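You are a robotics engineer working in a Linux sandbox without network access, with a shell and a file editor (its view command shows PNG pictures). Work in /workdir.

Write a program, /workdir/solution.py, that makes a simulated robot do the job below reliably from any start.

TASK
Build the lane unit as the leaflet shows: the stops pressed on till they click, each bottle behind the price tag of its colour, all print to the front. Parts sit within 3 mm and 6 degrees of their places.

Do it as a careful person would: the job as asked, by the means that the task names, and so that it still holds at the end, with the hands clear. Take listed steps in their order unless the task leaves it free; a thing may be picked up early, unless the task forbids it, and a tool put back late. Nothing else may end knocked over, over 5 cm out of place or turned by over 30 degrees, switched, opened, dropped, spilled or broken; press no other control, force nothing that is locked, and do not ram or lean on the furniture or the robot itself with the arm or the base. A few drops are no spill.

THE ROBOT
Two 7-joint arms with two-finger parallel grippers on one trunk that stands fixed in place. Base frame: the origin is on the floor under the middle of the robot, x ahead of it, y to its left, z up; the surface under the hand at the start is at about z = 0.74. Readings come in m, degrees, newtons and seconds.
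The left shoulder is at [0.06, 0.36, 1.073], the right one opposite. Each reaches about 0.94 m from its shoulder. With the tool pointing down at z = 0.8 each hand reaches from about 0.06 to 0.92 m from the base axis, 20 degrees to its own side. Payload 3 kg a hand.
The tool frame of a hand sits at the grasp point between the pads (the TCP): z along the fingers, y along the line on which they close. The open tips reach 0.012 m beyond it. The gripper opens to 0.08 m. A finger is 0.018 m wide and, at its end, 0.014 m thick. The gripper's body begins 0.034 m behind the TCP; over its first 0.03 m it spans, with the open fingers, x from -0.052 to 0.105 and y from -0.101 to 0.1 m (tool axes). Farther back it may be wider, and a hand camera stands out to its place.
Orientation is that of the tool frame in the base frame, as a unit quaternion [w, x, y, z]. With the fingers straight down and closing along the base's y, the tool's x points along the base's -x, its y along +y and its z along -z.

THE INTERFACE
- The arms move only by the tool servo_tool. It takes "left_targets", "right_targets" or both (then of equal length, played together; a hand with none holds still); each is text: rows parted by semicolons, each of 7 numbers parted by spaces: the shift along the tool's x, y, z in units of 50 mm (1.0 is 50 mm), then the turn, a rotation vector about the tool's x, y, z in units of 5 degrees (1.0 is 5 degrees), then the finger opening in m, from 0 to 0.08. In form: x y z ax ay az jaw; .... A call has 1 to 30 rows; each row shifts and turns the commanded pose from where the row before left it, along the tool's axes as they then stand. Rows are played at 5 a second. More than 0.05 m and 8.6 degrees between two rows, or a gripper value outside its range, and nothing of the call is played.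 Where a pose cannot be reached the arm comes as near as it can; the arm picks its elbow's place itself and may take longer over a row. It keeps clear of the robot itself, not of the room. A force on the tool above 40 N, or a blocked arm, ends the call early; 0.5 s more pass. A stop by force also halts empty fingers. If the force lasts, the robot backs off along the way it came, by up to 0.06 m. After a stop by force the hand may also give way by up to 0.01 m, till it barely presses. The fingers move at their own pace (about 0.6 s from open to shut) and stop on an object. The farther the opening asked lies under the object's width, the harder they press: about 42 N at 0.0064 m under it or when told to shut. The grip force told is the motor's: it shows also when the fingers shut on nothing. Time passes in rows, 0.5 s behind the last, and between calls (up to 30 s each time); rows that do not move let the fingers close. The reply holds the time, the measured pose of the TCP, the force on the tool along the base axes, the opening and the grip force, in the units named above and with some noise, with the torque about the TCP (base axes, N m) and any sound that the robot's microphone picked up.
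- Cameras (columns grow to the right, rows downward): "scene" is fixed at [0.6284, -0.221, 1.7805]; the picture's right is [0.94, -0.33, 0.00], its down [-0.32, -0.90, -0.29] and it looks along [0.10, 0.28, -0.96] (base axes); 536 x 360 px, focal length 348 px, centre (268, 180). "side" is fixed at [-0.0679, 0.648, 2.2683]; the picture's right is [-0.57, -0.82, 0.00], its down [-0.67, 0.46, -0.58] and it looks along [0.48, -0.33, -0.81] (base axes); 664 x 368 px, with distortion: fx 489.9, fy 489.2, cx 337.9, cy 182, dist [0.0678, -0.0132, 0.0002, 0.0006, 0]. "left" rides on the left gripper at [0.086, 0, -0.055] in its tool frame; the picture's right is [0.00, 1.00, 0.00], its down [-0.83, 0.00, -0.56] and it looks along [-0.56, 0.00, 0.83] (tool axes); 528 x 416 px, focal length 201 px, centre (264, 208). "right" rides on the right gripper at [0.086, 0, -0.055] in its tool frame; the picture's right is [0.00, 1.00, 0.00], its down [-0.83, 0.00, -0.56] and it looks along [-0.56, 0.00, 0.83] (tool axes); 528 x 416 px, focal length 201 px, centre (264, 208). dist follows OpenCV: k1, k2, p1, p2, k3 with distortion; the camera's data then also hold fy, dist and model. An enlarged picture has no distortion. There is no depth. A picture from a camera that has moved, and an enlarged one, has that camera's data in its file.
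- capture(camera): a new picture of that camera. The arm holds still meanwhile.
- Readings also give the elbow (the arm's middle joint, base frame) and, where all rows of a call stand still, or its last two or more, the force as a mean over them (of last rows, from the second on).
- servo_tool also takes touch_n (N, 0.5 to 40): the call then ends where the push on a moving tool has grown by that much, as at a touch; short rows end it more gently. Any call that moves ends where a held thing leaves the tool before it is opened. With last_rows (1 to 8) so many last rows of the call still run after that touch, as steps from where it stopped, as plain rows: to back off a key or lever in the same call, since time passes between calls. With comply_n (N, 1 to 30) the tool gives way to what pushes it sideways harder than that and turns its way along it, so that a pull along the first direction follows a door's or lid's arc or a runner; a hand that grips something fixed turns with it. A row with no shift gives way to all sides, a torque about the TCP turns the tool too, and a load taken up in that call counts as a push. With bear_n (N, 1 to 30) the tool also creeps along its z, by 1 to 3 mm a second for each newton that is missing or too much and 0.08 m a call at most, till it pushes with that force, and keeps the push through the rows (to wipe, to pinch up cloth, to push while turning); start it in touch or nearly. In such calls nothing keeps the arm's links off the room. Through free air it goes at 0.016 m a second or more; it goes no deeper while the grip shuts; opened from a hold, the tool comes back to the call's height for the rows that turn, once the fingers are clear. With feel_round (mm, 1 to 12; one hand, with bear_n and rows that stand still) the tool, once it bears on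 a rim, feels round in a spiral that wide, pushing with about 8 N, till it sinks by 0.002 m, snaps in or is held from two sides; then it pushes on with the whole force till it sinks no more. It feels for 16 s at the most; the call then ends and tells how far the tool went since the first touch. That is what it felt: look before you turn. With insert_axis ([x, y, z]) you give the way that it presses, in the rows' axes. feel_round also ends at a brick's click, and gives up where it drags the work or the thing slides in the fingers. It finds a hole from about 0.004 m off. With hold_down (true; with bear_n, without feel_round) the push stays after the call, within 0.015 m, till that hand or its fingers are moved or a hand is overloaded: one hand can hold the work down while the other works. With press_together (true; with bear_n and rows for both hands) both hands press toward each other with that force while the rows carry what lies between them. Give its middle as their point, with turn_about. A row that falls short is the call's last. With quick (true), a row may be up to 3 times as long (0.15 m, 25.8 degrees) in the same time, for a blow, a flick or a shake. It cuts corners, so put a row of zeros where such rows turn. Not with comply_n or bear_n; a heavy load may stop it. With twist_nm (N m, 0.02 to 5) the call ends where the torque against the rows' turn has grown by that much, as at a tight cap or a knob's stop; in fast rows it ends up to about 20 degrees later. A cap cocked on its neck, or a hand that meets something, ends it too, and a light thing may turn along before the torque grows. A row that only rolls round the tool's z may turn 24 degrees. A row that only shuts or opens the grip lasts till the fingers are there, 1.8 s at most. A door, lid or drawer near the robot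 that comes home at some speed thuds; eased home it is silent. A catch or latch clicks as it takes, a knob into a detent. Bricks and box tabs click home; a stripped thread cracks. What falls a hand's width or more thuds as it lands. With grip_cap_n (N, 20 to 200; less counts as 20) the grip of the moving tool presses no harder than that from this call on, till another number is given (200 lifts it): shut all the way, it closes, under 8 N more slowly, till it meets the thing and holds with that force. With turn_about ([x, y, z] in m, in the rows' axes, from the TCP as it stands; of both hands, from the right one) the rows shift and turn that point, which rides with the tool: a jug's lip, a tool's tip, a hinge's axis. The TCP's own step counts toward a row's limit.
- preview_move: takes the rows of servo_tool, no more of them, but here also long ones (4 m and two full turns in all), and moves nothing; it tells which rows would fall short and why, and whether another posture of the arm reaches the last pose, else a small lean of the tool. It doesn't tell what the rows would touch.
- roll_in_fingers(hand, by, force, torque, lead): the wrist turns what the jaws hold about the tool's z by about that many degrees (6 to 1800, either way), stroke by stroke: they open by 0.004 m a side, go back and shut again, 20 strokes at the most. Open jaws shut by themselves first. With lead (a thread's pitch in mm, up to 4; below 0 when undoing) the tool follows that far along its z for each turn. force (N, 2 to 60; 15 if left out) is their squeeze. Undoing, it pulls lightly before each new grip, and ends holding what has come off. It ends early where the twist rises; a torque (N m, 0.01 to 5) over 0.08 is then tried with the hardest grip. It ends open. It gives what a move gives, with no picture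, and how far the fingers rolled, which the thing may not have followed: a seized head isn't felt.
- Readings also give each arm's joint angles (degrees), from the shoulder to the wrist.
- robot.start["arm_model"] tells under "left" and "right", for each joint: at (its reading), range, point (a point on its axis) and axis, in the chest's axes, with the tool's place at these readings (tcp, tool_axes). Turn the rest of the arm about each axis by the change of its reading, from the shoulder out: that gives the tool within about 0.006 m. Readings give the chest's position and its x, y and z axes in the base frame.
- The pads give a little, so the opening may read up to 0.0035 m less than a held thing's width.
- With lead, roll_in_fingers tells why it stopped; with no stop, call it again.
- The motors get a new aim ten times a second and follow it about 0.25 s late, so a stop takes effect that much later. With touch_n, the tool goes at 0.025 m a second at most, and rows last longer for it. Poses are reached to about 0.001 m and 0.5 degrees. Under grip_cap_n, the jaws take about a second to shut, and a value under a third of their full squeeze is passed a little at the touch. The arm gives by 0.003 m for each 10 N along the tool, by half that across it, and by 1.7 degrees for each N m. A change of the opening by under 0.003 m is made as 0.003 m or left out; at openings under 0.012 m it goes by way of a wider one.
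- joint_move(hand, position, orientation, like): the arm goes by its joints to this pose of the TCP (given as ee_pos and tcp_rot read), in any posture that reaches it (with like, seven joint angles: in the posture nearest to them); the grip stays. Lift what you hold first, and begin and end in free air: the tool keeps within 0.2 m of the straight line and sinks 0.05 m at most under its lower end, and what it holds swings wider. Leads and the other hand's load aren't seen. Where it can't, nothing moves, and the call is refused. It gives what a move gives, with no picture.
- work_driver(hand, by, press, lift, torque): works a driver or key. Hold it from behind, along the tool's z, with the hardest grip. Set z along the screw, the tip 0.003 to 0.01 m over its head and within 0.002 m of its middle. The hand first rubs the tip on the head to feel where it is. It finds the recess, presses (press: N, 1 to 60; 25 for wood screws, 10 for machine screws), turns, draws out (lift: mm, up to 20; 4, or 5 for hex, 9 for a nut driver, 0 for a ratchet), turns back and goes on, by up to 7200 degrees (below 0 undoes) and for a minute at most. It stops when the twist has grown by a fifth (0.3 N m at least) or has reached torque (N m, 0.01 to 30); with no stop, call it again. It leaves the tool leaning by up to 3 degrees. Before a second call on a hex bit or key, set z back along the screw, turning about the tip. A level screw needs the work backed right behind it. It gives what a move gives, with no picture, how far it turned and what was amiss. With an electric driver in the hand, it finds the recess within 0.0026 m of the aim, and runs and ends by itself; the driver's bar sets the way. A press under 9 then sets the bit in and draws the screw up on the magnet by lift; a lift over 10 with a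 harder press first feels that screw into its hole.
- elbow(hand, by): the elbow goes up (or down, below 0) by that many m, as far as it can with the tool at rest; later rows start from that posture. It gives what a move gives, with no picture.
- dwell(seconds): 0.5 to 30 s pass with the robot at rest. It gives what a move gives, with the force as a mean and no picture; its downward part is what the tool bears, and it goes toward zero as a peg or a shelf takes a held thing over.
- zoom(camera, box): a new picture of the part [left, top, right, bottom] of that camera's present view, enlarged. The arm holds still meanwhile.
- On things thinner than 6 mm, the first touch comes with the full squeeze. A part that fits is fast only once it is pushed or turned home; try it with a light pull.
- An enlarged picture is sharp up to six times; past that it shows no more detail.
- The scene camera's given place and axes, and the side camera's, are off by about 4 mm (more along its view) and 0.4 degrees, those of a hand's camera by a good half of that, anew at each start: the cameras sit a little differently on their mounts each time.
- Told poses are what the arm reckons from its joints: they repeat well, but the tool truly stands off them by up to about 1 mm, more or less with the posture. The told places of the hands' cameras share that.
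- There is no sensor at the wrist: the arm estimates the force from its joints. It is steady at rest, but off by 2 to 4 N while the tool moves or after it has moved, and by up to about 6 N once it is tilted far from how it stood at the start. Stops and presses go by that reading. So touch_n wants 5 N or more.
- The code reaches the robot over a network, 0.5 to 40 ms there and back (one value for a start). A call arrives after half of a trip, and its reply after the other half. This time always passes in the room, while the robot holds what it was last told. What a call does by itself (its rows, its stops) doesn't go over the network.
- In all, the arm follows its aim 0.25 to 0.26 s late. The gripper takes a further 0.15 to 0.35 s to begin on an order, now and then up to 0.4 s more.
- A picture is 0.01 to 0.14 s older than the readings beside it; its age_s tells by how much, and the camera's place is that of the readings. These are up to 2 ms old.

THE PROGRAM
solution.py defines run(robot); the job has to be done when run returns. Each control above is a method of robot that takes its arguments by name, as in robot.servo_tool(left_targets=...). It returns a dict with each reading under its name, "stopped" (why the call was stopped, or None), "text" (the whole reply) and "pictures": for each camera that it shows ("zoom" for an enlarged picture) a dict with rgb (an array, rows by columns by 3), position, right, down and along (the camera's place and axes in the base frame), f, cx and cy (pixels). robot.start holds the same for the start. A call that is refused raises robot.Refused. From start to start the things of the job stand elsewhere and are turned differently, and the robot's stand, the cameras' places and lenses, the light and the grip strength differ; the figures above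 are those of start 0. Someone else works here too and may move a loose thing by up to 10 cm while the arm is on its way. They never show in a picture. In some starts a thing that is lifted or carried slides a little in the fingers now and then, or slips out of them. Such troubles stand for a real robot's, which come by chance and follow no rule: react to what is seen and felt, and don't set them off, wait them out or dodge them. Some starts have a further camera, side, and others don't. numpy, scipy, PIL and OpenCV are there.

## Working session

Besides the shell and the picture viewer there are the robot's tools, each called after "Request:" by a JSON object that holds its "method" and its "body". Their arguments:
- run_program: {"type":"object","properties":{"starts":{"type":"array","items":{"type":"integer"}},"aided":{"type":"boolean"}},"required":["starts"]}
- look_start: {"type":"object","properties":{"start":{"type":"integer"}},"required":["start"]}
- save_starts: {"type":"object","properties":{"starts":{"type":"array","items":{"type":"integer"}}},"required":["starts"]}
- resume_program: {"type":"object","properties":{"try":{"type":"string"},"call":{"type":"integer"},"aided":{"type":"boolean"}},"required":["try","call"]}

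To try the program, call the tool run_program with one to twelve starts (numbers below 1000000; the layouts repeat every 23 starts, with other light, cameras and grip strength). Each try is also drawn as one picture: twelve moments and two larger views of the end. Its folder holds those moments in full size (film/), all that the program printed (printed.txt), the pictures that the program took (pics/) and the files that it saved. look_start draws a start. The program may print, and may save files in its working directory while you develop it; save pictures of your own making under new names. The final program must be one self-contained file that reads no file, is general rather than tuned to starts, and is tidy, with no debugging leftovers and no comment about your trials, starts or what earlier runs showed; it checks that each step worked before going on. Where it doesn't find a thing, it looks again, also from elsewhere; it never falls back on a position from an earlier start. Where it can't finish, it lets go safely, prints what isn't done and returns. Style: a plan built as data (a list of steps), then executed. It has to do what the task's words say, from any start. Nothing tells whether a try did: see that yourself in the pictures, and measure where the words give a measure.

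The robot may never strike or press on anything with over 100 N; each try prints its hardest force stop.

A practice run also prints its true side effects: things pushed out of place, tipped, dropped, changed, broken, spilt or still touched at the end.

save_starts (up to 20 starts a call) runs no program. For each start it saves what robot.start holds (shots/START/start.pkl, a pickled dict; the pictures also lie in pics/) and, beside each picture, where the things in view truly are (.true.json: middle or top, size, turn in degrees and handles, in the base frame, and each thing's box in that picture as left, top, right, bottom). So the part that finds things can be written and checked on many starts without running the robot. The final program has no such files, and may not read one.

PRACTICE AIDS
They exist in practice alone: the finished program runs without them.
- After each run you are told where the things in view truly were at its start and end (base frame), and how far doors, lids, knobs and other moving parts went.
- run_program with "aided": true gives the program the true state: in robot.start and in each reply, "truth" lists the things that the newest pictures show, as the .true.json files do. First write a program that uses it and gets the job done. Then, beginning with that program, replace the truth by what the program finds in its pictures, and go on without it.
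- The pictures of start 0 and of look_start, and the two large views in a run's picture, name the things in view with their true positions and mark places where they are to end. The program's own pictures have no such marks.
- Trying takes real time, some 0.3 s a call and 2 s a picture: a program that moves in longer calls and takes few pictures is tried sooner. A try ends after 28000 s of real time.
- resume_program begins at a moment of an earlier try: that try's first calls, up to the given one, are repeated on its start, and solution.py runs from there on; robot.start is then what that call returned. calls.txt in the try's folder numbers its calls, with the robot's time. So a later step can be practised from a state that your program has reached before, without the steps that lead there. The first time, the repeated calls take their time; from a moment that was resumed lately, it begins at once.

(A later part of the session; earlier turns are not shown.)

```bash
cd /workdir && cat src/e_arm.py src/f_plan.py
```

```text
# ---------------------------------------------------------------- one arm and its camera

DOWN = turn(Y, 180)
MOUNT = shift(86, 0, -55) @ turn(Y, -34.22) @ turn(Z, 90)
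GAIN = [0.6]
WRIST, WRIST_OFFSET, REACH = 207.0, 88.0, 715.0


class Trouble(Exception):
    """A step did not go as planned."""


class Blocked(Trouble):
    """A hand cannot get where it should."""


class Arm:
    def __init__(self, robot, name):
        self.robot, self.name, self.side = robot, name, 1 if name == "left" else -1
        model = robot.start["arm_model"][name]
        self.shoulder = 1000 * (np.array(robot.start["chest position"]) + model["point"][0])
        self.twists = np.add(model["range"][-1], (12, -12))
        self.load, self.grip, self.width = None, None, 0.0      # the held part, its pose in the tool frame, its width
        self.clicked = self.fell_short = False
        self.read(robot.start)
        self.jaw = round(self.opening)
        self.told_mount = inv(self.pose) @ camera_pose(robot.start["pictures"][name])
        self.told_mount[:3, :3] = MOUNT[:3, :3]
        self.mount, self.table_tone, self.other = MOUNT, None, None
        self.aside = shift(500, self.side * 420, 1050) @ DOWN

    def read(self, reply):
        w, x, y, z = reply[f"{self.name}_tcp_rot"]
        self.pose = shift(1000 * np.array(reply[f"{self.name}_ee_pos"]))
        self.pose[:3, :3] = Rotation.from_quat([x, y, z, w]).as_matrix()
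        self.opening = 1000 * reply[f"{self.name}_opening"]
        self.clicked |= any(sound in reply.get("text", "").partition("heard:")[2] for sound in ("snap", "click"))

    def call(self, control, **arguments):
        """Works a control and takes note of what both hands report."""
        reply = control(**arguments)
        self.read(reply)
        self.other.read(reply)
        for arm in (self, self.other):
            if arm.load:
                arm.load.pose = arm.pose @ arm.grip
                if arm.opening < 0.4 * arm.width or "left the tool" in (reply["stopped"] or ""):
                    arm.load.lose()
                    arm.load = None
                    raise Trouble("the part slipped out of the fingers")
        return reply

    @property
    def hand(self):
        return hand_shape(round(self.opening)), self.pose

    def posture(self, poses):
        """At these tool poses: the wrist's place, its distance from the shoulder, and the last joint's angle."""
        toward = np.einsum("...ji,...j->...i", poses[..., :3, :3], self.shoulder - poses[..., :3, 3])
        wrist = WRIST_OFFSET * unit(toward * [1, 1, 0]) - WRIST * Z
        twist = self.side * np.degrees(np.arctan2(toward[..., 1], toward[..., 0])) - self.twists.mean()
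        return (np.einsum("...ij,...j->...i", poses[..., :3, :3], wrist) + poses[..., :3, 3],
                np.linalg.norm(toward - wrist, axis=-1), (twist + 180) % 360 - 180 + self.twists.mean())

    def strain(self, poses):
        """A price for holding the tool so; infinite where the arm cannot."""
        wrist, stretch, twist = self.posture(poses)
        lean = np.degrees(np.arccos(np.clip(-poses[..., 2, 2], -1, 1)))
        price = (np.maximum(stretch - 660, 0) / 12) ** 2 + 3 * np.maximum(stretch - 710, 0)
        price = price + (lean / 25) ** 2 + (twist / 70) ** 2
        possible = (stretch < REACH) & (stretch > 280) & (twist > self.twists[0]) & (twist < self.twists[1])
        return np.where(possible & (wrist[..., 2] > TABLE + 80) & (lean < 110), price, np.inf)

    @staticmethod
    def rows(path, step, swing=8.0):
        rows, last = [], path[0]
        for start, goal in zip(path, path[1:]):
            count = int(max(distance(start, goal) / step, angle(start, goal) / swing)) + 1
            for k in range(count):
                pose = between(start, goal, (k + 1) / count)
                rows.append([*(inv(last) @ pose)[:3, 3], *rotvec(inv(last) @ pose)])
                last = pose
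        return np.array(rows)

    def targets(self, rows):
        lines = (" ".join(f"{v:.5f}" for v in (*row[:3] / 50, *row[3:] / 5, self.jaw / 1000)) for row in rows)
        return {f"{self.name}_targets": ";".join(lines)}

    def can_follow(self, path):
        preview = self.robot.preview_move(**self.targets(self.rows([self.pose, *path], 300, 60)))
        return "fall short" not in preview["text"]

    def play(self, rows, **options):
        """Plays rows of shifts and turns; gives the reason if they were cut short."""
        for first in range(0, len(rows), 30):
            reply = self.call(self.robot.servo_tool, **self.targets(rows[first:first + 30]), **options)
            self.fell_short = "out of reach" in reply["text"]
            if reply["stopped"] or self.fell_short and first + 30 < len(rows):
                return reply["stopped"] or "it fell short"
        return None

    def follow(self, path, step=40.0):
        stopped = self.play(self.rows([self.pose, *path], step))
        if stopped or distance(self.pose, path[-1]) > 15:
            raise Blocked(f"the {self.name} arm did not get there: {stopped or 'it fell short'}")

    def settle(self, goal, tolerance, error=None, tries=6):
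        """Corrects the tool's pose till the error is within the tolerance."""
        for _ in range(tries):
            if (error() if error else distance(self.pose, goal) + angle(self.pose, goal)) < tolerance:
                return
            self.follow([between(self.pose, goal, GAIN[0])], 15)

    def feel(self, goal, force, step=5.0):
        """Moves toward a pose till the tool meets this force; tells whether it did."""
        ahead = unit((goal - self.pose)[:3, 3])
        if self.play(self.rows([self.pose, goal], step), touch_n=force):
            return True
        held_up = (goal - self.pose)[:3, 3] @ ahead > 2.5 and not self.fell_short
        if held_up:
            self.play(self.rows([goal, self.pose], 15))
        return held_up

    def press(self, force):
        """Pushes straight down with this force and eases off."""
        self.feel(raised(self.pose, -0.9 * force), force, 2.5)

    def set_jaw(self, opening):
        self.jaw = round(float(np.clip(opening, 0, 80)))
        self.play(np.zeros((1, 6)))

    def release(self, opening):
        self.load = None
        self.set_jaw(opening)

    def rest(self, seconds=0.5):
        self.call(self.robot.dwell, seconds=seconds)

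    def snap(self, box=None):
        if box is None:
            return self.robot.capture(camera=self.name)["pictures"][self.name]
        return self.robot.zoom(camera=self.name, box=[int(v) for v in box])["pictures"]["zoom"]

    def calibrate(self):
        """Finds from the open fingers how the camera sits on the hand; tells whether that worked."""
        picture = Picture(self.snap((132, 180, 396, 388)), MOUNT)
        if calibrate(picture, self.opening) < 0.6:
            return False
        self.mount = picture.pose
        return True

    def look(self, points=None):
        """A picture from the hand, enlarged to hold just these points."""
        box, view = None, self.robot.start["pictures"][self.name]
        if points is not None:
            whole = Picture(view, self.pose @ self.mount)
            uv = np.clip(whole.pixels(points), 0, whole.size)
            size = whole.size * np.clip(1.1 * np.max(np.ptp(uv, axis=0) / whole.size), 1 / 6, 1)
            corner = np.clip((uv.min(0) + uv.max(0) - size) / 2, 0, whole.size - size)
            box = (*corner, *corner + size)
        data = self.snap(box)
        self.pose = camera_pose(data) @ inv(self.told_mount)
        picture = Picture(data, self.pose @ self.mount, [self.hand, self.other.hand], self.table_tone)
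        picture.tool = self.pose
        return picture


def viewing(target, azimuth, elevation, reach):
    """The tool pose from which its camera sees a point clear of the fingers; azimuth 0 looks ahead."""
    eye = target - reach * apply(turn(Z, azimuth) @ turn(Y, elevation), X)
    return shift(eye) @ turn(Z, azimuth) @ turn(Y, elevation - 65) @ DOWN @ shift(-MOUNT[:3, 3])


# ---------------------------------------------------------------- grasps and ways

DETOUR, HANDOVER = 25.0, 45.0        # prices of taking a part anew from the table, or from the other hand


@dataclass(eq=False)
class Grasp:
    pose: np.ndarray         # of the tool, in the part's frame
    width: float
    price: float = 0.0
    shallow: bool = False    # only the finger tips reach the part


@lru_cache(maxsize=None)
def grasps_of(kind):
    found = []
    for grip in kind.grips:
        leans = range(-180, 180, 15) if grip.spare else range(-120, 121, 5)
        for (rank, point), lean, flip in product(enumerate(grip.points), leans, (0, 180)):
            pose = shift(point) @ turn(grip.axis, lean) @ turn(np.cross(Y, grip.axis), 90) @ turn(Z, flip) @ DOWN
            pose = pose @ shift(0, 0, -grip.depth)
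            if clearance(hand_shape(grip.width + 6), pose, [(kind.shape, np.eye(4))], 3) > 2.5:
                found.append(Grasp(pose, grip.width, 0.6 * rank + 10 * grip.spare + grip.depth, grip.depth > 8))
    return found


def approach(tool):
    """The side from which the fingers come to a grasp: from above, if the pads allow it."""
    across = tool[:3, 1]
    return unit(Z - across[2] * across) if abs(across[2]) < 0.7 else -tool[:3, 2]


@dataclass(eq=False)
class Stand:
    """A part's pose where it is taken or let go."""
    pose: np.ndarray
    spare: tuple = (16,)     # by how much the jaws may be wider than the part there; the best first
    price: float = 0.0
    askew: float = 0.0       # of the pads against the part, about its y
    rooms: dict = field(default_factory=dict)

    def tool(self, grasp_poses):
        tools = self.pose @ grasp_poses
        tools[..., :3, :3] = turn(self.pose[:3, 1], self.askew)[:3, :3] @ tools[..., :3, :3]
        return tools


@dataclass(eq=False)
class Move:
    price: float
    arm: Arm
    grasp: Grasp
    start: Stand             # None for a part that is held already
    end: Stand
    final: bool = False      # whether the end is the part's place on the base
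    passed: Grasp = None     # with which the other hand takes the part over at the end

    def __lt__(self, other):
        return self.price < other.price


def gap(shape, pose, obstacles, limit=20.0):
    return clearance(shape, pose, obstacles, min(limit, apply(pose, shape.corners)[:, 2].min() - TABLE))


def hands_part(kind, first, second):
    """Whether each of two hands can come to its grasp of a part, and leave it, while the other holds on."""
    for (moving, still), back in product(((first, second), (second, first)), (0, 20, 45)):
        hand, pose = hand_shape(moving.width + 14), moving.pose @ shift(0, 0, -back)
        if (clearance(hand, pose, [(hand_shape(still.width), still.pose)], 8) < 7
                or clearance(hand, pose, [(kind.shape, np.eye(4))], 3) < 2):
            return False
    return True


class Planner:
    def __init__(self, scene, arms):
        self.scene, self.arms = scene, arms
        self.spurned = []        # parts, arms and grasps that have not worked together
        self.random = np.random.default_rng(0)

    def room(self, thing, stand, grasp):
        """A price for the tightness of a grasp and of the way to it, and the jaws' opening for it."""
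        if grasp not in stand.rooms:
            others, tool, best = self.scene.known(thing), stand.tool(grasp.pose), (np.inf, 0)
            fixed, loose = (bodies(other for other in others if other.loose == wanted) for wanted in (False, True))
            poses = [shift(back * approach(tool)) @ tool for back in (0, 12, 30, 60)]
            shut = clearance(hand_shape(grasp.width), tool, fixed, 6)
            for rank, spare in enumerate(stand.spare):
                opening, least = round(max(grasp.width + spare, 12)), shut
                for pose, (obstacles, doubt) in product(poses, ((fixed, 0), (loose, 3))):
                    if least > 1.2:
                        least = min(least, clearance(hand_shape(opening), pose, obstacles, least + doubt) - doubt)
                if least > 1.2 and all(clearance(hand_shape(opening), pose, [(thing.shape, stand.pose)], 1) > 0
                                       for pose in poses[1:]):
                    best = min(best, (rank + 0.4 * (6 - least) ** 2, opening))
                if least > 5 or least < -8:
                    break
            stand.rooms[grasp] = best
        return stand.rooms[grasp]

    def moves(self, thing, ends, starts=(None,), arms=None, grasps=None):
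        """The ways to take a part from one of the starts to one of the ends with one grasp; the cheapest first."""
        grasps = grasps or grasps_of(thing.kind)
        poses, corners, queue = np.array([g.pose for g in grasps]), hand_shape(40).corners, []
        for arm, start, end in product(arms or self.arms, starts, ends):
            prices = np.array([g.price for g in grasps])
            for failed in (grasp.pose for *pair, grasp in self.spurned if pair == [thing, arm]):
                prices += 25 * np.exp(-4 * np.sum((poses - failed)[:, :3, :3] ** 2, axis=(1, 2)))
            for stand in filter(None, (start, end)):
                tools = stand.tool(poses)
                prices += stand.price + (arm.strain(tools) + arm.strain(raised(tools, 40))) / 2
                prices += max(0, -arm.side * stand.pose[1, 3]) / 25
                prices[(tools[:, 2, :3] @ corners.T).min(1) + tools[:, 2, 3] < TABLE + 1.2] = np.inf
            queue += [(Move(prices[k], arm, grasps[k], start, end), False) for k in np.flatnonzero(prices < np.inf)]
        heapq.heapify(queue)
        while queue:
            move, priced = heapq.heappop(queue)
            if priced:
                yield move
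                continue
            for stand in sorted(filter(None, (move.start, move.end)), key=lambda stand: -len(stand.rooms)):
                move.price += self.room(thing, stand, move.grasp)[0] if move.price < np.inf else 0
            if move.price < np.inf:
                heapq.heappush(queue, (move, True))

    def source(self, thing):
        """Where a part's next move begins.

        The jaws may set a plate upright that leans in a slot, and may meet the board askew, as its rack is far off.
        """
        for arm in self.arms:
            if arm.load is thing:
                return dict(arms=[arm], grasps=[Grasp(inv(arm.grip), arm.width)])
        starts, upright = [Stand(thing.pose, (20, 12, 7))], levelled(thing.pose)
        if thing.kind.rack and upright[2, 2] > 0.9 and 1.5 < angle(thing.pose, upright) < 9:
            sway = 2 * np.linalg.norm(apply(upright - thing.pose, thing.shape.corners), axis=1).max()
            starts = [replace(starts[0], price=15), Stand(upright, (sway + 14, sway + 6))]
        elif thing.kind is BOARD:
            starts += [Stand(thing.pose, (20,), 1.5 * abs(slant), slant) for slant in (-4, -2, 2, 4)]
        return dict(starts=starts)

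    def direct(self, thing, goal, source=None):
        move = next(self.moves(thing, [goal], **(source or self.source(thing))), None)
        if move:
            move.final = True
        return move

    def clear_places(self, thing, rest=np.eye(4)):
        """For clear places on the table near the robot, the poses that a part could take there in this attitude."""
        others, shape = self.scene.obstacles(thing), thing.shape
        spots = grid(400, 40) + [620, 0, TABLE]
        prices = np.linalg.norm(spots - thing.middle, axis=1) + 2 * np.abs(spots[:, 0] - 620)
        for spot in spots[np.argsort(prices)[:150]]:
            poses = [on_table(shape, shift(spot) @ turn(Z, yaw) @ rest @ shift(-shape.middle))
                     for yaw in range(-180, 180, 20)]
            poses = [pose for pose in poses if min(map(self.scene.margin, apply(pose, shape.corners)[::3])) > 35
                     and clearance(shape, pose, others, 26) > 25]
            if poses:
                yield poses

    def by_table(self, thing, goal, source, bound):
        """The cheapest move that stands a part on the table so that a new grasp takes it to the goal."""
        best, tips = None, (0, -8, -15) if thing.kind is STOP and thing.pose[2, 2] < 0.9 else (0,)
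        for count, poses in enumerate(islice(self.clear_places(thing), 8)):
            for pose in poses if count < 2 or bound == np.inf else ():
                stands = [Stand(pose @ turn_about(thing.shape.low[0] * X, tip * Y), price=-tip / 4) for tip in tips]
                move = next(self.moves(thing, stands, **source), None)
                if move and move.price + DETOUR < bound:
                    onward = self.direct(thing, goal, dict(starts=[Stand(pose, (20, 12))]))
                    move.price += DETOUR + (onward.price if onward else np.inf)
                    if move.price < bound:
                        best, bound = move, move.price
        return best

    def by_hand(self, thing, ends, source, bound):
        """The cheapest move that passes a part to the other hand, which then takes it to one of the ends."""
        gives = list(islice(self.moves(thing, [None], **source), 40))
        takes = [take for arm in {give.arm.other for give in gives}
                 for take in islice(self.moves(thing, ends, arms=[arm], grasps=grasps_of(thing.kind)[::3]), 80)]
        pairs = [(give, take) for give, take in product(gives, takes) if give.arm is not take.arm]
        best = None
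        for give, take in sorted(pairs, key=lambda pair: pair[0].price + pair[1].price)[:2000]:
            price = give.price + take.price + HANDOVER
            if price + 10 < bound and hands_part(thing.kind, give.grasp, take.grasp):
                strain, pose = self.meeting(thing, give, take)
                if price + strain < bound:
                    bound = price + strain
                    best = Move(bound, give.arm, give.grasp, give.start, Stand(pose), passed=take.grasp)
        return best

    def meeting(self, thing, give, take):
        """A price, and the part's pose in the air where two hands can both hold it."""
        spins = self.random.normal(size=(2000, 4))
        spins[:200, :2] = 0
        poses = np.tile(np.eye(4), (len(spins), 1, 1))
        poses[:, :3, :3] = Rotation.from_quat(spins).as_matrix()
        poses[:, :3, 3] = self.random.uniform([610, -100, TABLE + 110], [660, 100, TABLE + 230], (len(spins), 3))
        poses = poses @ shift(-thing.shape.middle)
        prices, spread = (1 - poses[:, 2, 2]) * thing.shape.extent / 5, 0.0
        for move, back in product((give, take), (0, 90)):
            tools = poses @ move.grasp.pose @ shift(0, 0, -back)
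            prices += move.arm.strain(tools) / 2
            spread += move.arm.side * move.arm.posture(tools)[0][:, 1] / 2
        prices += np.maximum(380 - spread, 0) / 15
        obstacles = self.scene.obstacles(thing)
        for k in np.argsort(prices)[:12]:
            held = [(hand_shape(move.grasp.width), poses[k] @ move.grasp.pose) for move in (give, take)]
            if spread[k] > 200 and all(gap(*body, obstacles, 40) > 35 for body in [(thing.shape, poses[k]), *held]):
                return prices[k], poses[k]
        return np.inf, None

    def anywhere(self, thing, source):
        """A move to a clear place of the table, with the part upright if that can be."""
        grasp = next(self.moves(thing, [None], **source)).grasp
        for rest in (np.eye(4), levelled(DOWN @ inv(grasp.pose))):
            for poses in islice(self.clear_places(thing, shift(-rest[:3, 3]) @ rest), 8):
                move = next(self.moves(thing, [Stand(pose) for pose in poses], **source), None)
                if move:
                    return move
        return None

    def route(self, thing, goal):
        """The next move on a part's way to its goal; where no grasp suits both ends, the part is taken anew."""
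        source = self.source(thing)
        best = self.direct(thing, goal, source)
        if best and best.price < DETOUR + 15 or not any(self.moves(thing, [None], **source)):
            return best
        if thing.kind is not BOARD:
            best = self.by_table(thing, goal, source, best.price if best else np.inf) or best
        best = self.by_hand(thing, [goal], source, best.price if best else np.inf) or best
        if best or thing.kind is BOARD:
            return best
        upright = [Stand(pose) for pose in next(self.clear_places(thing), ())]
        return self.by_hand(thing, upright, source, np.inf) or self.anywhere(thing, source)

    @staticmethod
    def aloft(arm, pose, height):
        """The pose at another height, drawn in as far as the arm's reach demands."""
        pose = raised(pose, height - pose[2, 3])
        poses = np.array([shift(k * unit((arm.shoulder - pose[:3, 3]) * [1, 1, 0])) @ pose for k in range(0, 200, 2)])
        return poses[np.argmax(arm.posture(poses)[1] < REACH)]

    def leeway(self, arm, pose, obstacles):
        """How clear hand, wrist and load are of the obstacles, and how far the load is from the table's edge."""
        wrist = arm.posture(pose)[0]
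        least = gap(hand_shape(max(arm.jaw, round(arm.opening))), pose, obstacles)
        least = min(least, *(shape.nearest(apply(inv(at), wrist[None]), 80) - 60 for shape, at in obstacles))
        if not arm.load:
            return np.array([least, 15])
        held = pose @ arm.grip
        return np.array([gap(arm.load.shape, held, obstacles, least + 10) - 10,
                         self.scene.margin(apply(held, arm.load.shape.middle)) - 25])

    def way(self, arm, goal):
        """Tool poses that lead to the goal over everything on the table."""
        start, obstacles = arm.pose, self.scene.obstacles(arm.load) + [arm.other.hand]
        if clearance(hand_shape(arm.jaw), goal, [arm.other.hand], 30) < (5 if arm.other.load else 30):
            raise Blocked("the other hand is in the way")
        tight = [(self.leeway(arm, end, obstacles) - 1, end) for end in (start, goal)]

        def needed(pose):
            return np.min([(15, 15), *(least + [0.1 * max(0, distance(pose, end) - 30), -5] for least, end in tight)], 0)

        def clear(path):
            poses = np.array([between(a, b, part) for a, b in zip([start, *path], path)
                              for part in np.linspace(0, 1, 2 + int(distance(a, b) / 15 + angle(a, b) / 8))[1:]])
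            return arm.posture(poses)[1].max() < REACH + 4 and all(
                np.all(self.leeway(arm, pose, obstacles) >= needed(pose)) for pose in poses)

        def upright(part):
            where = between(start, goal, part)[:3, 3]
            twist = np.interp(part, (0, 1), [arm.posture(end)[2] for end in (start, goal)])
            heading = np.degrees(np.arctan2(*(where - arm.shoulder)[1::-1]))
            return shift(where) @ turn(Z, heading + arm.side * twist) @ DOWN

        for via in ([], [upright(0.5)], [shift(-90 * X) @ upright(0.5)], [upright(part) for part in (0.1, 0.5, 0.9)]):
            paths = ([*(self.aloft(arm, pose, max(start[2, 3], goal[2, 3]) + extra) for pose in (start, *via, goal)), goal]
                     for extra in (0, 30, 60, 100, 150, 210))
            path = next(filter(clear, paths), None)
            if path and arm.can_follow(path):
                return path
        raise Blocked(f"the {arm.name} hand has no clear way")

    def post(self, arm, target, tool, opening):
        """A pose from which an arm watches the other one at work on the target, well clear of it."""
        working = [(hand_shape(opening), raised(tool, height)) for height in (0, 60, 120)]
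        obstacles = working + self.scene.obstacles(arm.other.load)
        best = (-np.inf, arm.aside)
        for azimuth, reach, elevation in product((55, 40, 70, 25), (380, 450, 520), (40, 30)):
            pose = viewing(target, -arm.side * azimuth, elevation, reach)
            least = gap(hand_shape(80), pose, obstacles, 70)
            if arm.strain(pose) < np.inf and least > 40:
                eye = apply(inv(tool), apply(pose, MOUNT[:3, 3]))
                hidden = hand_shape(opening).hides(eye, apply(inv(tool), target + grid(40, 20))).any(axis=1).mean()
                merit = least - abs(azimuth - 55) / 2 - reach / 10 + elevation / 2 - 60 * hidden
                best = max(best, (merit, pose), key=lambda item: item[0])
        return best[1]

    def lookout(self, target, azimuth):
        """The free arm, and its pose, that sees a place best from this side; None if neither can."""
        obstacles, best = self.scene.obstacles(), (np.inf, None)
        for arm, elevation, reach in product(self.arms, (55, 70, 40), (280, 360, 450)):
            pose = viewing(target, azimuth, elevation, reach)
            price = arm.strain(pose) + reach / 40 + abs(elevation - 55) / 5 + max(0, -arm.side * pose[1, 3]) / 25
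            if price < best[0] and not arm.load and gap(hand_shape(80), pose, obstacles, 60) > 50:
                best = (price, (arm, pose))
        return best[1]
```

```bash
cd /workdir && cat src/g_cell.py src/h_steps.py
```

```text
# ---------------------------------------------------------------- handling

SIDES = ((10, 170), (50, 200), (-15, 300), (80, 120), (20, 420))      # azimuths and distances from the middle


def around(point, reach):
    return point + reach * np.vstack([np.eye(3), -np.eye(3)]) * [1, 1, 0.4]


@dataclass
class Entry:
    """How a held part stands to its place on the base."""
    arm: Arm
    base: Thing
    seat: np.ndarray
    slant: np.ndarray = field(default_factory=lambda: np.eye(4))

    def tip(self, degrees, inset):
        """Makes a long part go in with the corner on the hand's side first, this far from the end of its slot."""
        side = np.sign(inv(self.arm.grip)[1, 3] + 10 * self.arm.side)
        corner = side * self.arm.load.shape.high[1] * Y
        self.slant = shift(-side * inset * Y) @ turn_about(corner, -side * degrees * X)

    def tool(self, height):
        return raised(self.base.pose @ self.seat, height) @ self.slant @ inv(self.arm.grip)

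    def offsets(self):
        corners = self.arm.load.shape.corners
        return apply(inv(self.base.pose @ self.seat) @ self.arm.load.pose - self.slant, corners[corners[:, 2] < 1])

    def height(self):
        return self.offsets()[:, 2].max()

    def stray(self):
        return np.abs(self.offsets()[:, :2]).max()


class Cell:
    """Both arms at work on the scene."""

    def __init__(self, robot):
        self.arms = left, right = Arm(robot, "left"), Arm(robot, "right")
        left.other, right.other = right, left
        self.scene = Scene()
        self.planner = Planner(self.scene, self.arms)

    def go(self, arm, goal):
        """Moves a hand over everything on the table; the other one makes way if it has to."""
        for last_try in (bool(arm.other.load), True):
            if distance(arm.pose, goal) < 2 and angle(arm.pose, goal) < 1:
                return
            try:
                return arm.follow(self.planner.way(arm, goal))
            except Blocked:
                if last_try:
                    raise
                arm.other.follow(self.planner.way(arm.other, arm.other.aside))

    def look_from(self, arm, pose, points=None):
        """A list with the picture from there; empty if the hand cannot get there."""
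        try:
            self.go(arm, pose)
        except Blocked:
            return []
        return [arm.look(points)]

    def overview(self, arm):
        """Calibrates an arm's camera over the table and takes its first picture."""
        arm.jaw = 80
        home = shift(680, arm.side * 235, TABLE + 310) @ DOWN
        for lean in (0, 20, -15):
            arm.follow([raised(arm.pose, max(0, home[2, 3] - arm.pose[2, 3])), home @ turn(Y, lean)])
            arm.set_jaw(80)
            if arm.calibrate():
                break
        picture = arm.look()
        spots = grid(200, 10) + [770, home[1, 3], TABLE]
        arm.table_tone = np.median(tones(picture.sample(picture.rgb, spots[picture.shows(spots)])), axis=0)
        picture.table_tone = arm.table_tone
        self.scene.find_top(picture)
        return picture

    def wide_views(self, azimuth, across):
        """A picture from each free hand, of its own side of the table."""
        return [picture for arm in self.arms if not arm.load for picture in self.look_from(
            arm, viewing(np.array([760, arm.side * across, TABLE]), -arm.side * azimuth, 50, 400))]

    def close_views(self, target, reach, azimuths=(-50, 50, 0)):
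        """Pictures of one place from several sides."""
        lookouts = filter(None, (self.planner.lookout(target, azimuth) for azimuth in azimuths))
        return [picture for arm, pose in lookouts for picture in self.look_from(arm, pose, around(target, reach))]

    def survey(self):
        pictures = [self.overview(arm) for arm in self.arms] + self.wide_views(55, 230)
        self.find_base(pictures)
        self.scene.find_leaflet(pictures)
        self.look_for(self.scene.parts, pictures)
        self.scene.note_racks()

    def look_for(self, things, pictures=()):
        """Finds these things in the pictures at hand, or else in new ones from other sides."""
        pictures = list(pictures)
        for side in (None, *SIDES):
            if side:
                pictures = pictures[-2:] + self.wide_views(*side)
            for thing in things:
                if pictures and (thing.pose is None or not thing.faced and thing.was is None):
                    self.scene.find(thing, pictures)
            if all(thing.pose is not None and (thing.faced or thing.was is not None) for thing in things):
                return

    def find_base(self, pictures=()):
        self.scene.base.lose()
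        self.look_for([self.scene.base], pictures)
        if self.scene.base.pose is None:
            raise Trouble("the base is nowhere to be seen")

    def find_again(self, thing):
        """Looks for a lost part where it was and then all over the table, till a close look bears it out."""
        scene, pictures = self.scene, []
        for side in SIDES if thing.was is None else (None, *SIDES):
            if side is None:
                pictures = self.close_views(np.append(thing.was[:2, 3], TABLE + 20), 170)
            else:
                pictures = pictures[-2:] + self.wide_views(*side)
            share = scene.find(thing, pictures) if pictures else 0.0
            if share and (side or share < 0.65 or not (thing.resting and thing.faced)):
                close = self.close_views(thing.middle, thing.shape.extent + 30, (20, -70, 70))
                share = scene.find(thing, close) if close else share
            if share > 0.5:
                return
            thing.pose = None
        raise Trouble("the part is nowhere to be seen")

    def goal(self, kind, seat):
        return Stand(self.scene.base.pose @ seat, (20, 12) if kind is BOARD else (8, 5))

    def watch(self, move, tool):
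        target = self.scene.base.pose[:3, 3] * 0.4 + move.end.pose[:3, 3] * 0.6 + 25 * Z
        return self.planner.post(move.arm.other, target, tool, move.grasp.width + 8)

    def reach_for(self, thing, move):
        """Brings a hand over a part and looks; gives the move made to fit, or None if the part is not as expected."""
        scene, arm, tool, before = self.scene, move.arm, move.start.tool(move.grasp.pose), thing.pose
        post = self.watch(move, move.end.pose @ move.grasp.pose) if move.final else arm.other.aside
        self.go(arm.other, post if arm.side * (tool - post)[1, 3] > 280 else arm.other.aside)
        arm.jaw = move.start.rooms[move.grasp][1]
        above = shift(45 * approach(tool)) @ tool
        above = self.planner.aloft(arm, above, max(above[2, 3], TABLE + 130))
        back = shift(-70 * tool[:3, 2] * [1, 1, 0]) @ above
        if tool[2, 2] < -0.8 or arm.strain(back) == np.inf or gap(hand_shape(arm.jaw), back, scene.obstacles()) < 15:
            back = above
        self.go(arm, back)
        pictures = [arm.look()]
        for part in scene.known(thing):
            if part.loose and distance(part.pose, before) < 200:
                scene.check(part, pictures)
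        scene.check(thing, pictures)
        if thing.pose is None or distance(thing.pose, before) > 10 or angle(thing.pose, before) > 15:
            return None
        self.go(arm, above)
        ends = [None if move.passed else move.end]
        fitted = next(self.planner.moves(thing, ends, self.planner.source(thing)["starts"], [arm], [move.grasp]), None)
        return fitted and replace(move, start=fitted.start)

    def close_on(self, arm, thing, grasp, tool, side):
        """Comes to a grasp from this side and shuts the fingers; backs off if they do not hold the part."""
        before, opening = shift(45 * side) @ tool, arm.jaw
        arm.follow([before], 15)
        arm.settle(before, 1.5)
        met = arm.feel(tool @ shift(0, 0, 3 * grasp.shallow), 7)
        if not met or grasp.shallow and distance(arm.pose, tool) < 4:
            if not grasp.shallow:
                arm.settle(tool, 0.7, tries=3)
            arm.set_jaw(0)
            if max(grasp.width - 4, 2) < arm.opening < grasp.width + 2.5:
                arm.load, arm.grip, arm.width = thing, inv(grasp.pose), grasp.width
                return
            arm.set_jaw(opening)
        arm.follow([before], 15)
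        raise Blocked("the fingers do not get hold of the part")

    def take(self, thing, move):
        arm, tool = move.arm, move.start.tool(move.grasp.pose)
        arm.jaw = opening = move.start.rooms[move.grasp][1]
        self.close_on(arm, thing, move.grasp, tool, approach(tool))
        thing.sunk, lifted = 0.0, raised(arm.pose, 45)
        if arm.feel(lifted, 18) and arm.feel(lifted, 12):
            arm.release(opening)
            thing.lose()
            raise Blocked("the part is stuck")

    def let_go(self, move):
        """Opens the fingers and lifts the hand. The board tips easily, so it first comes to rest between them."""
        arm, opening = move.arm, move.end.rooms[move.grasp][1]
        if arm.load.kind is BOARD:
            arm.release(arm.width + 3)
            arm.rest(2)
        arm.release(opening)
        clear = shift(25 * approach(arm.pose)) @ arm.pose
        arm.follow([clear, self.planner.aloft(arm, clear, arm.pose[2, 3] + 70)], 15)

    def set_down(self, thing, move):
        arm, tool = move.arm, move.end.pose @ move.grasp.pose
        self.go(arm, raised(tool, 30))
        arm.feel(raised(tool, -5), 7)
        self.let_go(move)
        thing.pose = on_table(thing.shape, levelled(thing.pose))

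    def hand_over(self, thing, move):
        giver, taker, grasp = move.arm, move.arm.other, move.passed
        self.go(giver, move.end.pose @ move.grasp.pose)
        taker.jaw = grasp.width + 14
        self.go(taker, thing.pose @ grasp.pose @ shift(0, 0, -90))
        giver.rest()
        self.scene.in_hand(thing, [arm.look(around(thing.middle, thing.shape.extent + 20)) for arm in (giver, taker)])
        giver.grip, tool = inv(giver.pose) @ thing.pose, thing.pose @ grasp.pose
        if angle(tool, taker.pose) < 30 and hands_part(thing.kind, Grasp(inv(giver.grip), giver.width), grasp):
            self.close_on(taker, thing, grasp, tool, -tool[:3, 2])
            giver.release(giver.width + 14)
            giver.follow([giver.pose @ shift(0, 0, -90)], 15)
            self.go(giver, giver.aside)

    def look_at_base(self, arm, thing):
        """A picture from each hand of a part at the base, and the freedoms of the base and the cameras in them."""
        under = np.vstack([thing.corners * [1, 1, 0] + [dx, dy, TABLE] for dx, dy in product((-55, 55), repeat=2)])
        pictures = [arm.look(np.vstack([thing.corners, under])),
                    arm.other.look(np.vstack([thing.corners, self.scene.base.corners]))]
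        if arm.load:
            thing.pose = arm.pose @ arm.grip
        return pictures, self.scene.register(pictures)

    def measure(self, arm):
        """Finds how the held part and the base stand to each other; tells whether the base is still there."""
        arm.rest()
        pictures, freedoms = self.look_at_base(arm, arm.load)
        if freedoms:
            self.scene.in_hand(arm.load, pictures, freedoms)
            arm.grip = inv(arm.pose) @ arm.load.pose
        return bool(freedoms)

    def build_in(self, thing, move, seat):
        """Lines a held part up with its place and lowers it home; leaves off if the grasp no longer suits."""
        arm, rim, entry = move.arm, thing.kind.rim, Entry(move.arm, self.scene.base, seat)
        post = self.watch(move, entry.tool(0))
        for attempt in range(5):
            if thing.kind is BOARD:
                entry.tip(6, 4)
            if not attempt:
                self.go(arm, entry.tool(rim + 35))
                self.go(arm.other, post)
                if arm.feel(entry.tool(rim + 10), 8):
                    arm.follow([raised(arm.pose, 8)])
            if not self.measure(arm):
                arm.follow([self.planner.aloft(arm, arm.pose, arm.pose[2, 3] + 90)], 15)
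                return self.find_base()
            if distance(inv(arm.grip), move.grasp.pose) > 5 or angle(inv(arm.grip), move.grasp.pose) > 5:
                return arm.follow([raised(arm.pose, 20)], 15)
            near = entry.stray() < 2.5
            arm.follow([entry.tool(max(entry.height(), rim + 6))], 15)
            if arm.feel(entry.tool(rim + 3), 8) or not near:
                continue
            arm.settle(entry.tool(rim + 3), 0.3, entry.stray, 8)
            if self.lower(arm, entry):
                thing.seat = seat
                return self.let_go(move)
            arm.feel(raised(arm.pose, rim + 10 - entry.offsets()[:, 2].min()), 18)
        raise Blocked("the part does not go into its place")

    def lower(self, arm, entry):
        """Lowers a part that is lined up, and presses a stop on; tells whether it went home."""
        kind, arm.clicked = arm.load.kind, False
        arm.feel(entry.tool(-5), 6)
        smooth = entry.height() < 2.5
        if entry.height() > 5:
            arm.play(np.zeros((5, 6)), bear_n=8, feel_round=3, insert_axis=list(-arm.pose[2, :3]))
            arm.feel(entry.tool(-5), 6)
        if kind is BOARD:
            return entry.height() < 5 and self.level(arm, entry)
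        if kind is not STOP:
            return smooth or entry.height() < 6 and self.measure(arm) and entry.height() < 2.5
        for force in (26, 33):
            if entry.height() < 7 and not arm.clicked:
                arm.press(force)
        return arm.clicked

    def level(self, arm, entry):
        """Draws the board's first corner to the end of the slot and lets the other one down after it."""
        for degrees, inset, height in ((2.6, -1, 10), (0, -1, 9), (0, 0, -5)):
            entry.tip(degrees, inset)
            if arm.feel(entry.tool(height), 7) and height > 0:
                return False
        if entry.height() > 5 or not self.measure(arm) or entry.height() > 2.5:
            return False
        arm.settle(entry.tool(entry.height()), 0.8, tries=3)
        return True

    def confirm(self, arm, thing):
        """Looks whether a part that was just let go sits in its place; a stop has shown that by its click."""
        if thing.kind is not STOP:
            pictures, freedoms = self.look_at_base(arm, thing)
            if freedoms and not self.scene.sits(thing, pictures):
                raise Trouble("the part does not sit in its place")

    def install(self, thing, seat):
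        """Brings a part to its place on the base, by as many grasps as that takes."""
        for _ in range(10):
            if thing.pose is None:
                self.find_again(thing)
            move = self.planner.route(thing, self.goal(thing.kind, seat))
            if move is None:
                if not any(arm.load for arm in self.arms):
                    thing.lose()
                raise Trouble("no grasp suits the part")
            try:
                self.carry_out(thing, move, seat)
            except Blocked:
                self.planner.spurned.append((thing, move.arm, move.grasp))
                raise
            if thing.seat is not None:
                return self.confirm(move.arm, thing)
        raise Trouble("the part cannot be brought to its place")

    def carry_out(self, thing, move, seat):
        if move.start:
            move = self.reach_for(thing, move)
            if move is None:
                return
            self.take(thing, move)
        if move.final:
            self.build_in(thing, move, seat)
        elif move.passed:
            self.hand_over(thing, move)
        else:
            self.set_down(thing, move)

    def inspect(self):
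        """Looks the unit over from both sides; parts that are out of place become loose again."""
        scene = self.scene
        pictures = self.close_views(scene.base.middle + 40 * Z, 170, (-45, 45))
        if pictures and scene.register(pictures):
            for part in scene.parts:
                if part.seat is not None and part.kind is not STOP:
                    scene.sits(part, pictures)

    def back_off(self, put_down):
        """Lifts the hands clear after a trouble and, if asked, puts a held part on the table."""
        for arm in self.arms:
            if arm.pose[2, 3] < TABLE + 110:
                arm.feel(self.planner.aloft(arm, arm.pose, arm.pose[2, 3] + 60), 15)
            move = put_down and arm.load and self.planner.anywhere(arm.load, self.planner.source(arm.load))
            if move:
                self.set_down(arm.load, move)

    def withdraw(self):
        for arm in self.arms:
            self.go(arm, arm.aside)


# ---------------------------------------------------------------- the job

@dataclass(eq=False)
class Step:
    stage: int               # the leaflet's picture; steps of one stage may come in any order
    name: str
    kind: Kind
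    colour: str
    seat: np.ndarray         # the part's pose on the base
    price: float = 0.0       # a higher one lets other steps of the stage go first


def make_plan():
    lanes = list(zip(LANES, LANES.values(), ("green", "yellow", "orange")))
    return [*(Step(2, f"{lane} stop", STOP, "black", shift(8.6, y, FLOOR)) for lane, y, _ in lanes),
            *(Step(3, f"{slot} divider", DIVIDER, "white", shift(13.2, y, FLOOR)) for slot, y in SLOTS.items()),
            *(Step(4, f"{colour} tag", TAG, colour, shift(-67, y, FLOOR), 10 * (y == 0)) for _, y, colour in lanes),
            Step(5, "front fence", FENCE, "pale blue", shift(-41, 0, FLOOR)),
            *(Step(6, f"{colour} bottle", BOTTLE, colour, shift(-21, y, FLOOR), 10 * (y == 0))
              for _, y, colour in lanes),
            Step(7, "back board", BOARD, "teal", shift(67.5, 0, FLOOR))]


def undone(cell, plan):
    return [step for step in plan if not any(part.seat is step.seat for part in cell.scene.parts)]


def next_up(cell, steps, failures):
    """Of the steps of the earliest stage, the one to do now, with the part for it. Strayed parts go first."""
    options = []
    for step, part in product(steps, [arm.load for arm in cell.arms if arm.load] or cell.scene.parts):
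        if step.stage == steps[0].stage and (part.kind, part.colour) == (step.kind, step.colour) and part.seat is None:
            move = part.pose is not None and cell.planner.direct(part, cell.goal(step.kind, step.seat))
            price = (move.price if move else 200) + step.price - 1000 * (part.was is not None)
            options.append((price + 100 * failures[step] + 400 * failures[part], step, part))
    return min(options, key=lambda option: option[0])[1:]


def execute(cell, plan):
    """Works through the plan till a last look finds every part in its place, or a step keeps failing."""
    failures = Counter()
    for _ in range(3):
        while steps := undone(cell, plan):
            if cell.scene.base.pose is None:
                cell.find_base()
            step, part = next_up(cell, steps, failures)
            try:
                cell.install(part, step.seat)
            except Trouble as trouble:
                print(f"{step.name}: {trouble}")
                failures.update([step, part])
                if failures[step] > 7:
                    return
                with suppress(Trouble):
                    cell.back_off(put_down=failures[step] % 2 == 0 and part.kind is not BOARD)
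        cell.inspect()
        if not undone(cell, plan):
            return


def run(robot):
    cell, plan = Cell(robot), make_plan()
    for action in (lambda: (cell.survey(), execute(cell, plan)), lambda: cell.back_off(put_down=True), cell.withdraw):
        try:
            action()
        except (Trouble, robot.Refused) as trouble:
            print(trouble)
    left = [step.name for step in undone(cell, plan)]
    print(f"Not done: {', '.join(left)}." if left else "The lane unit is built.")
```

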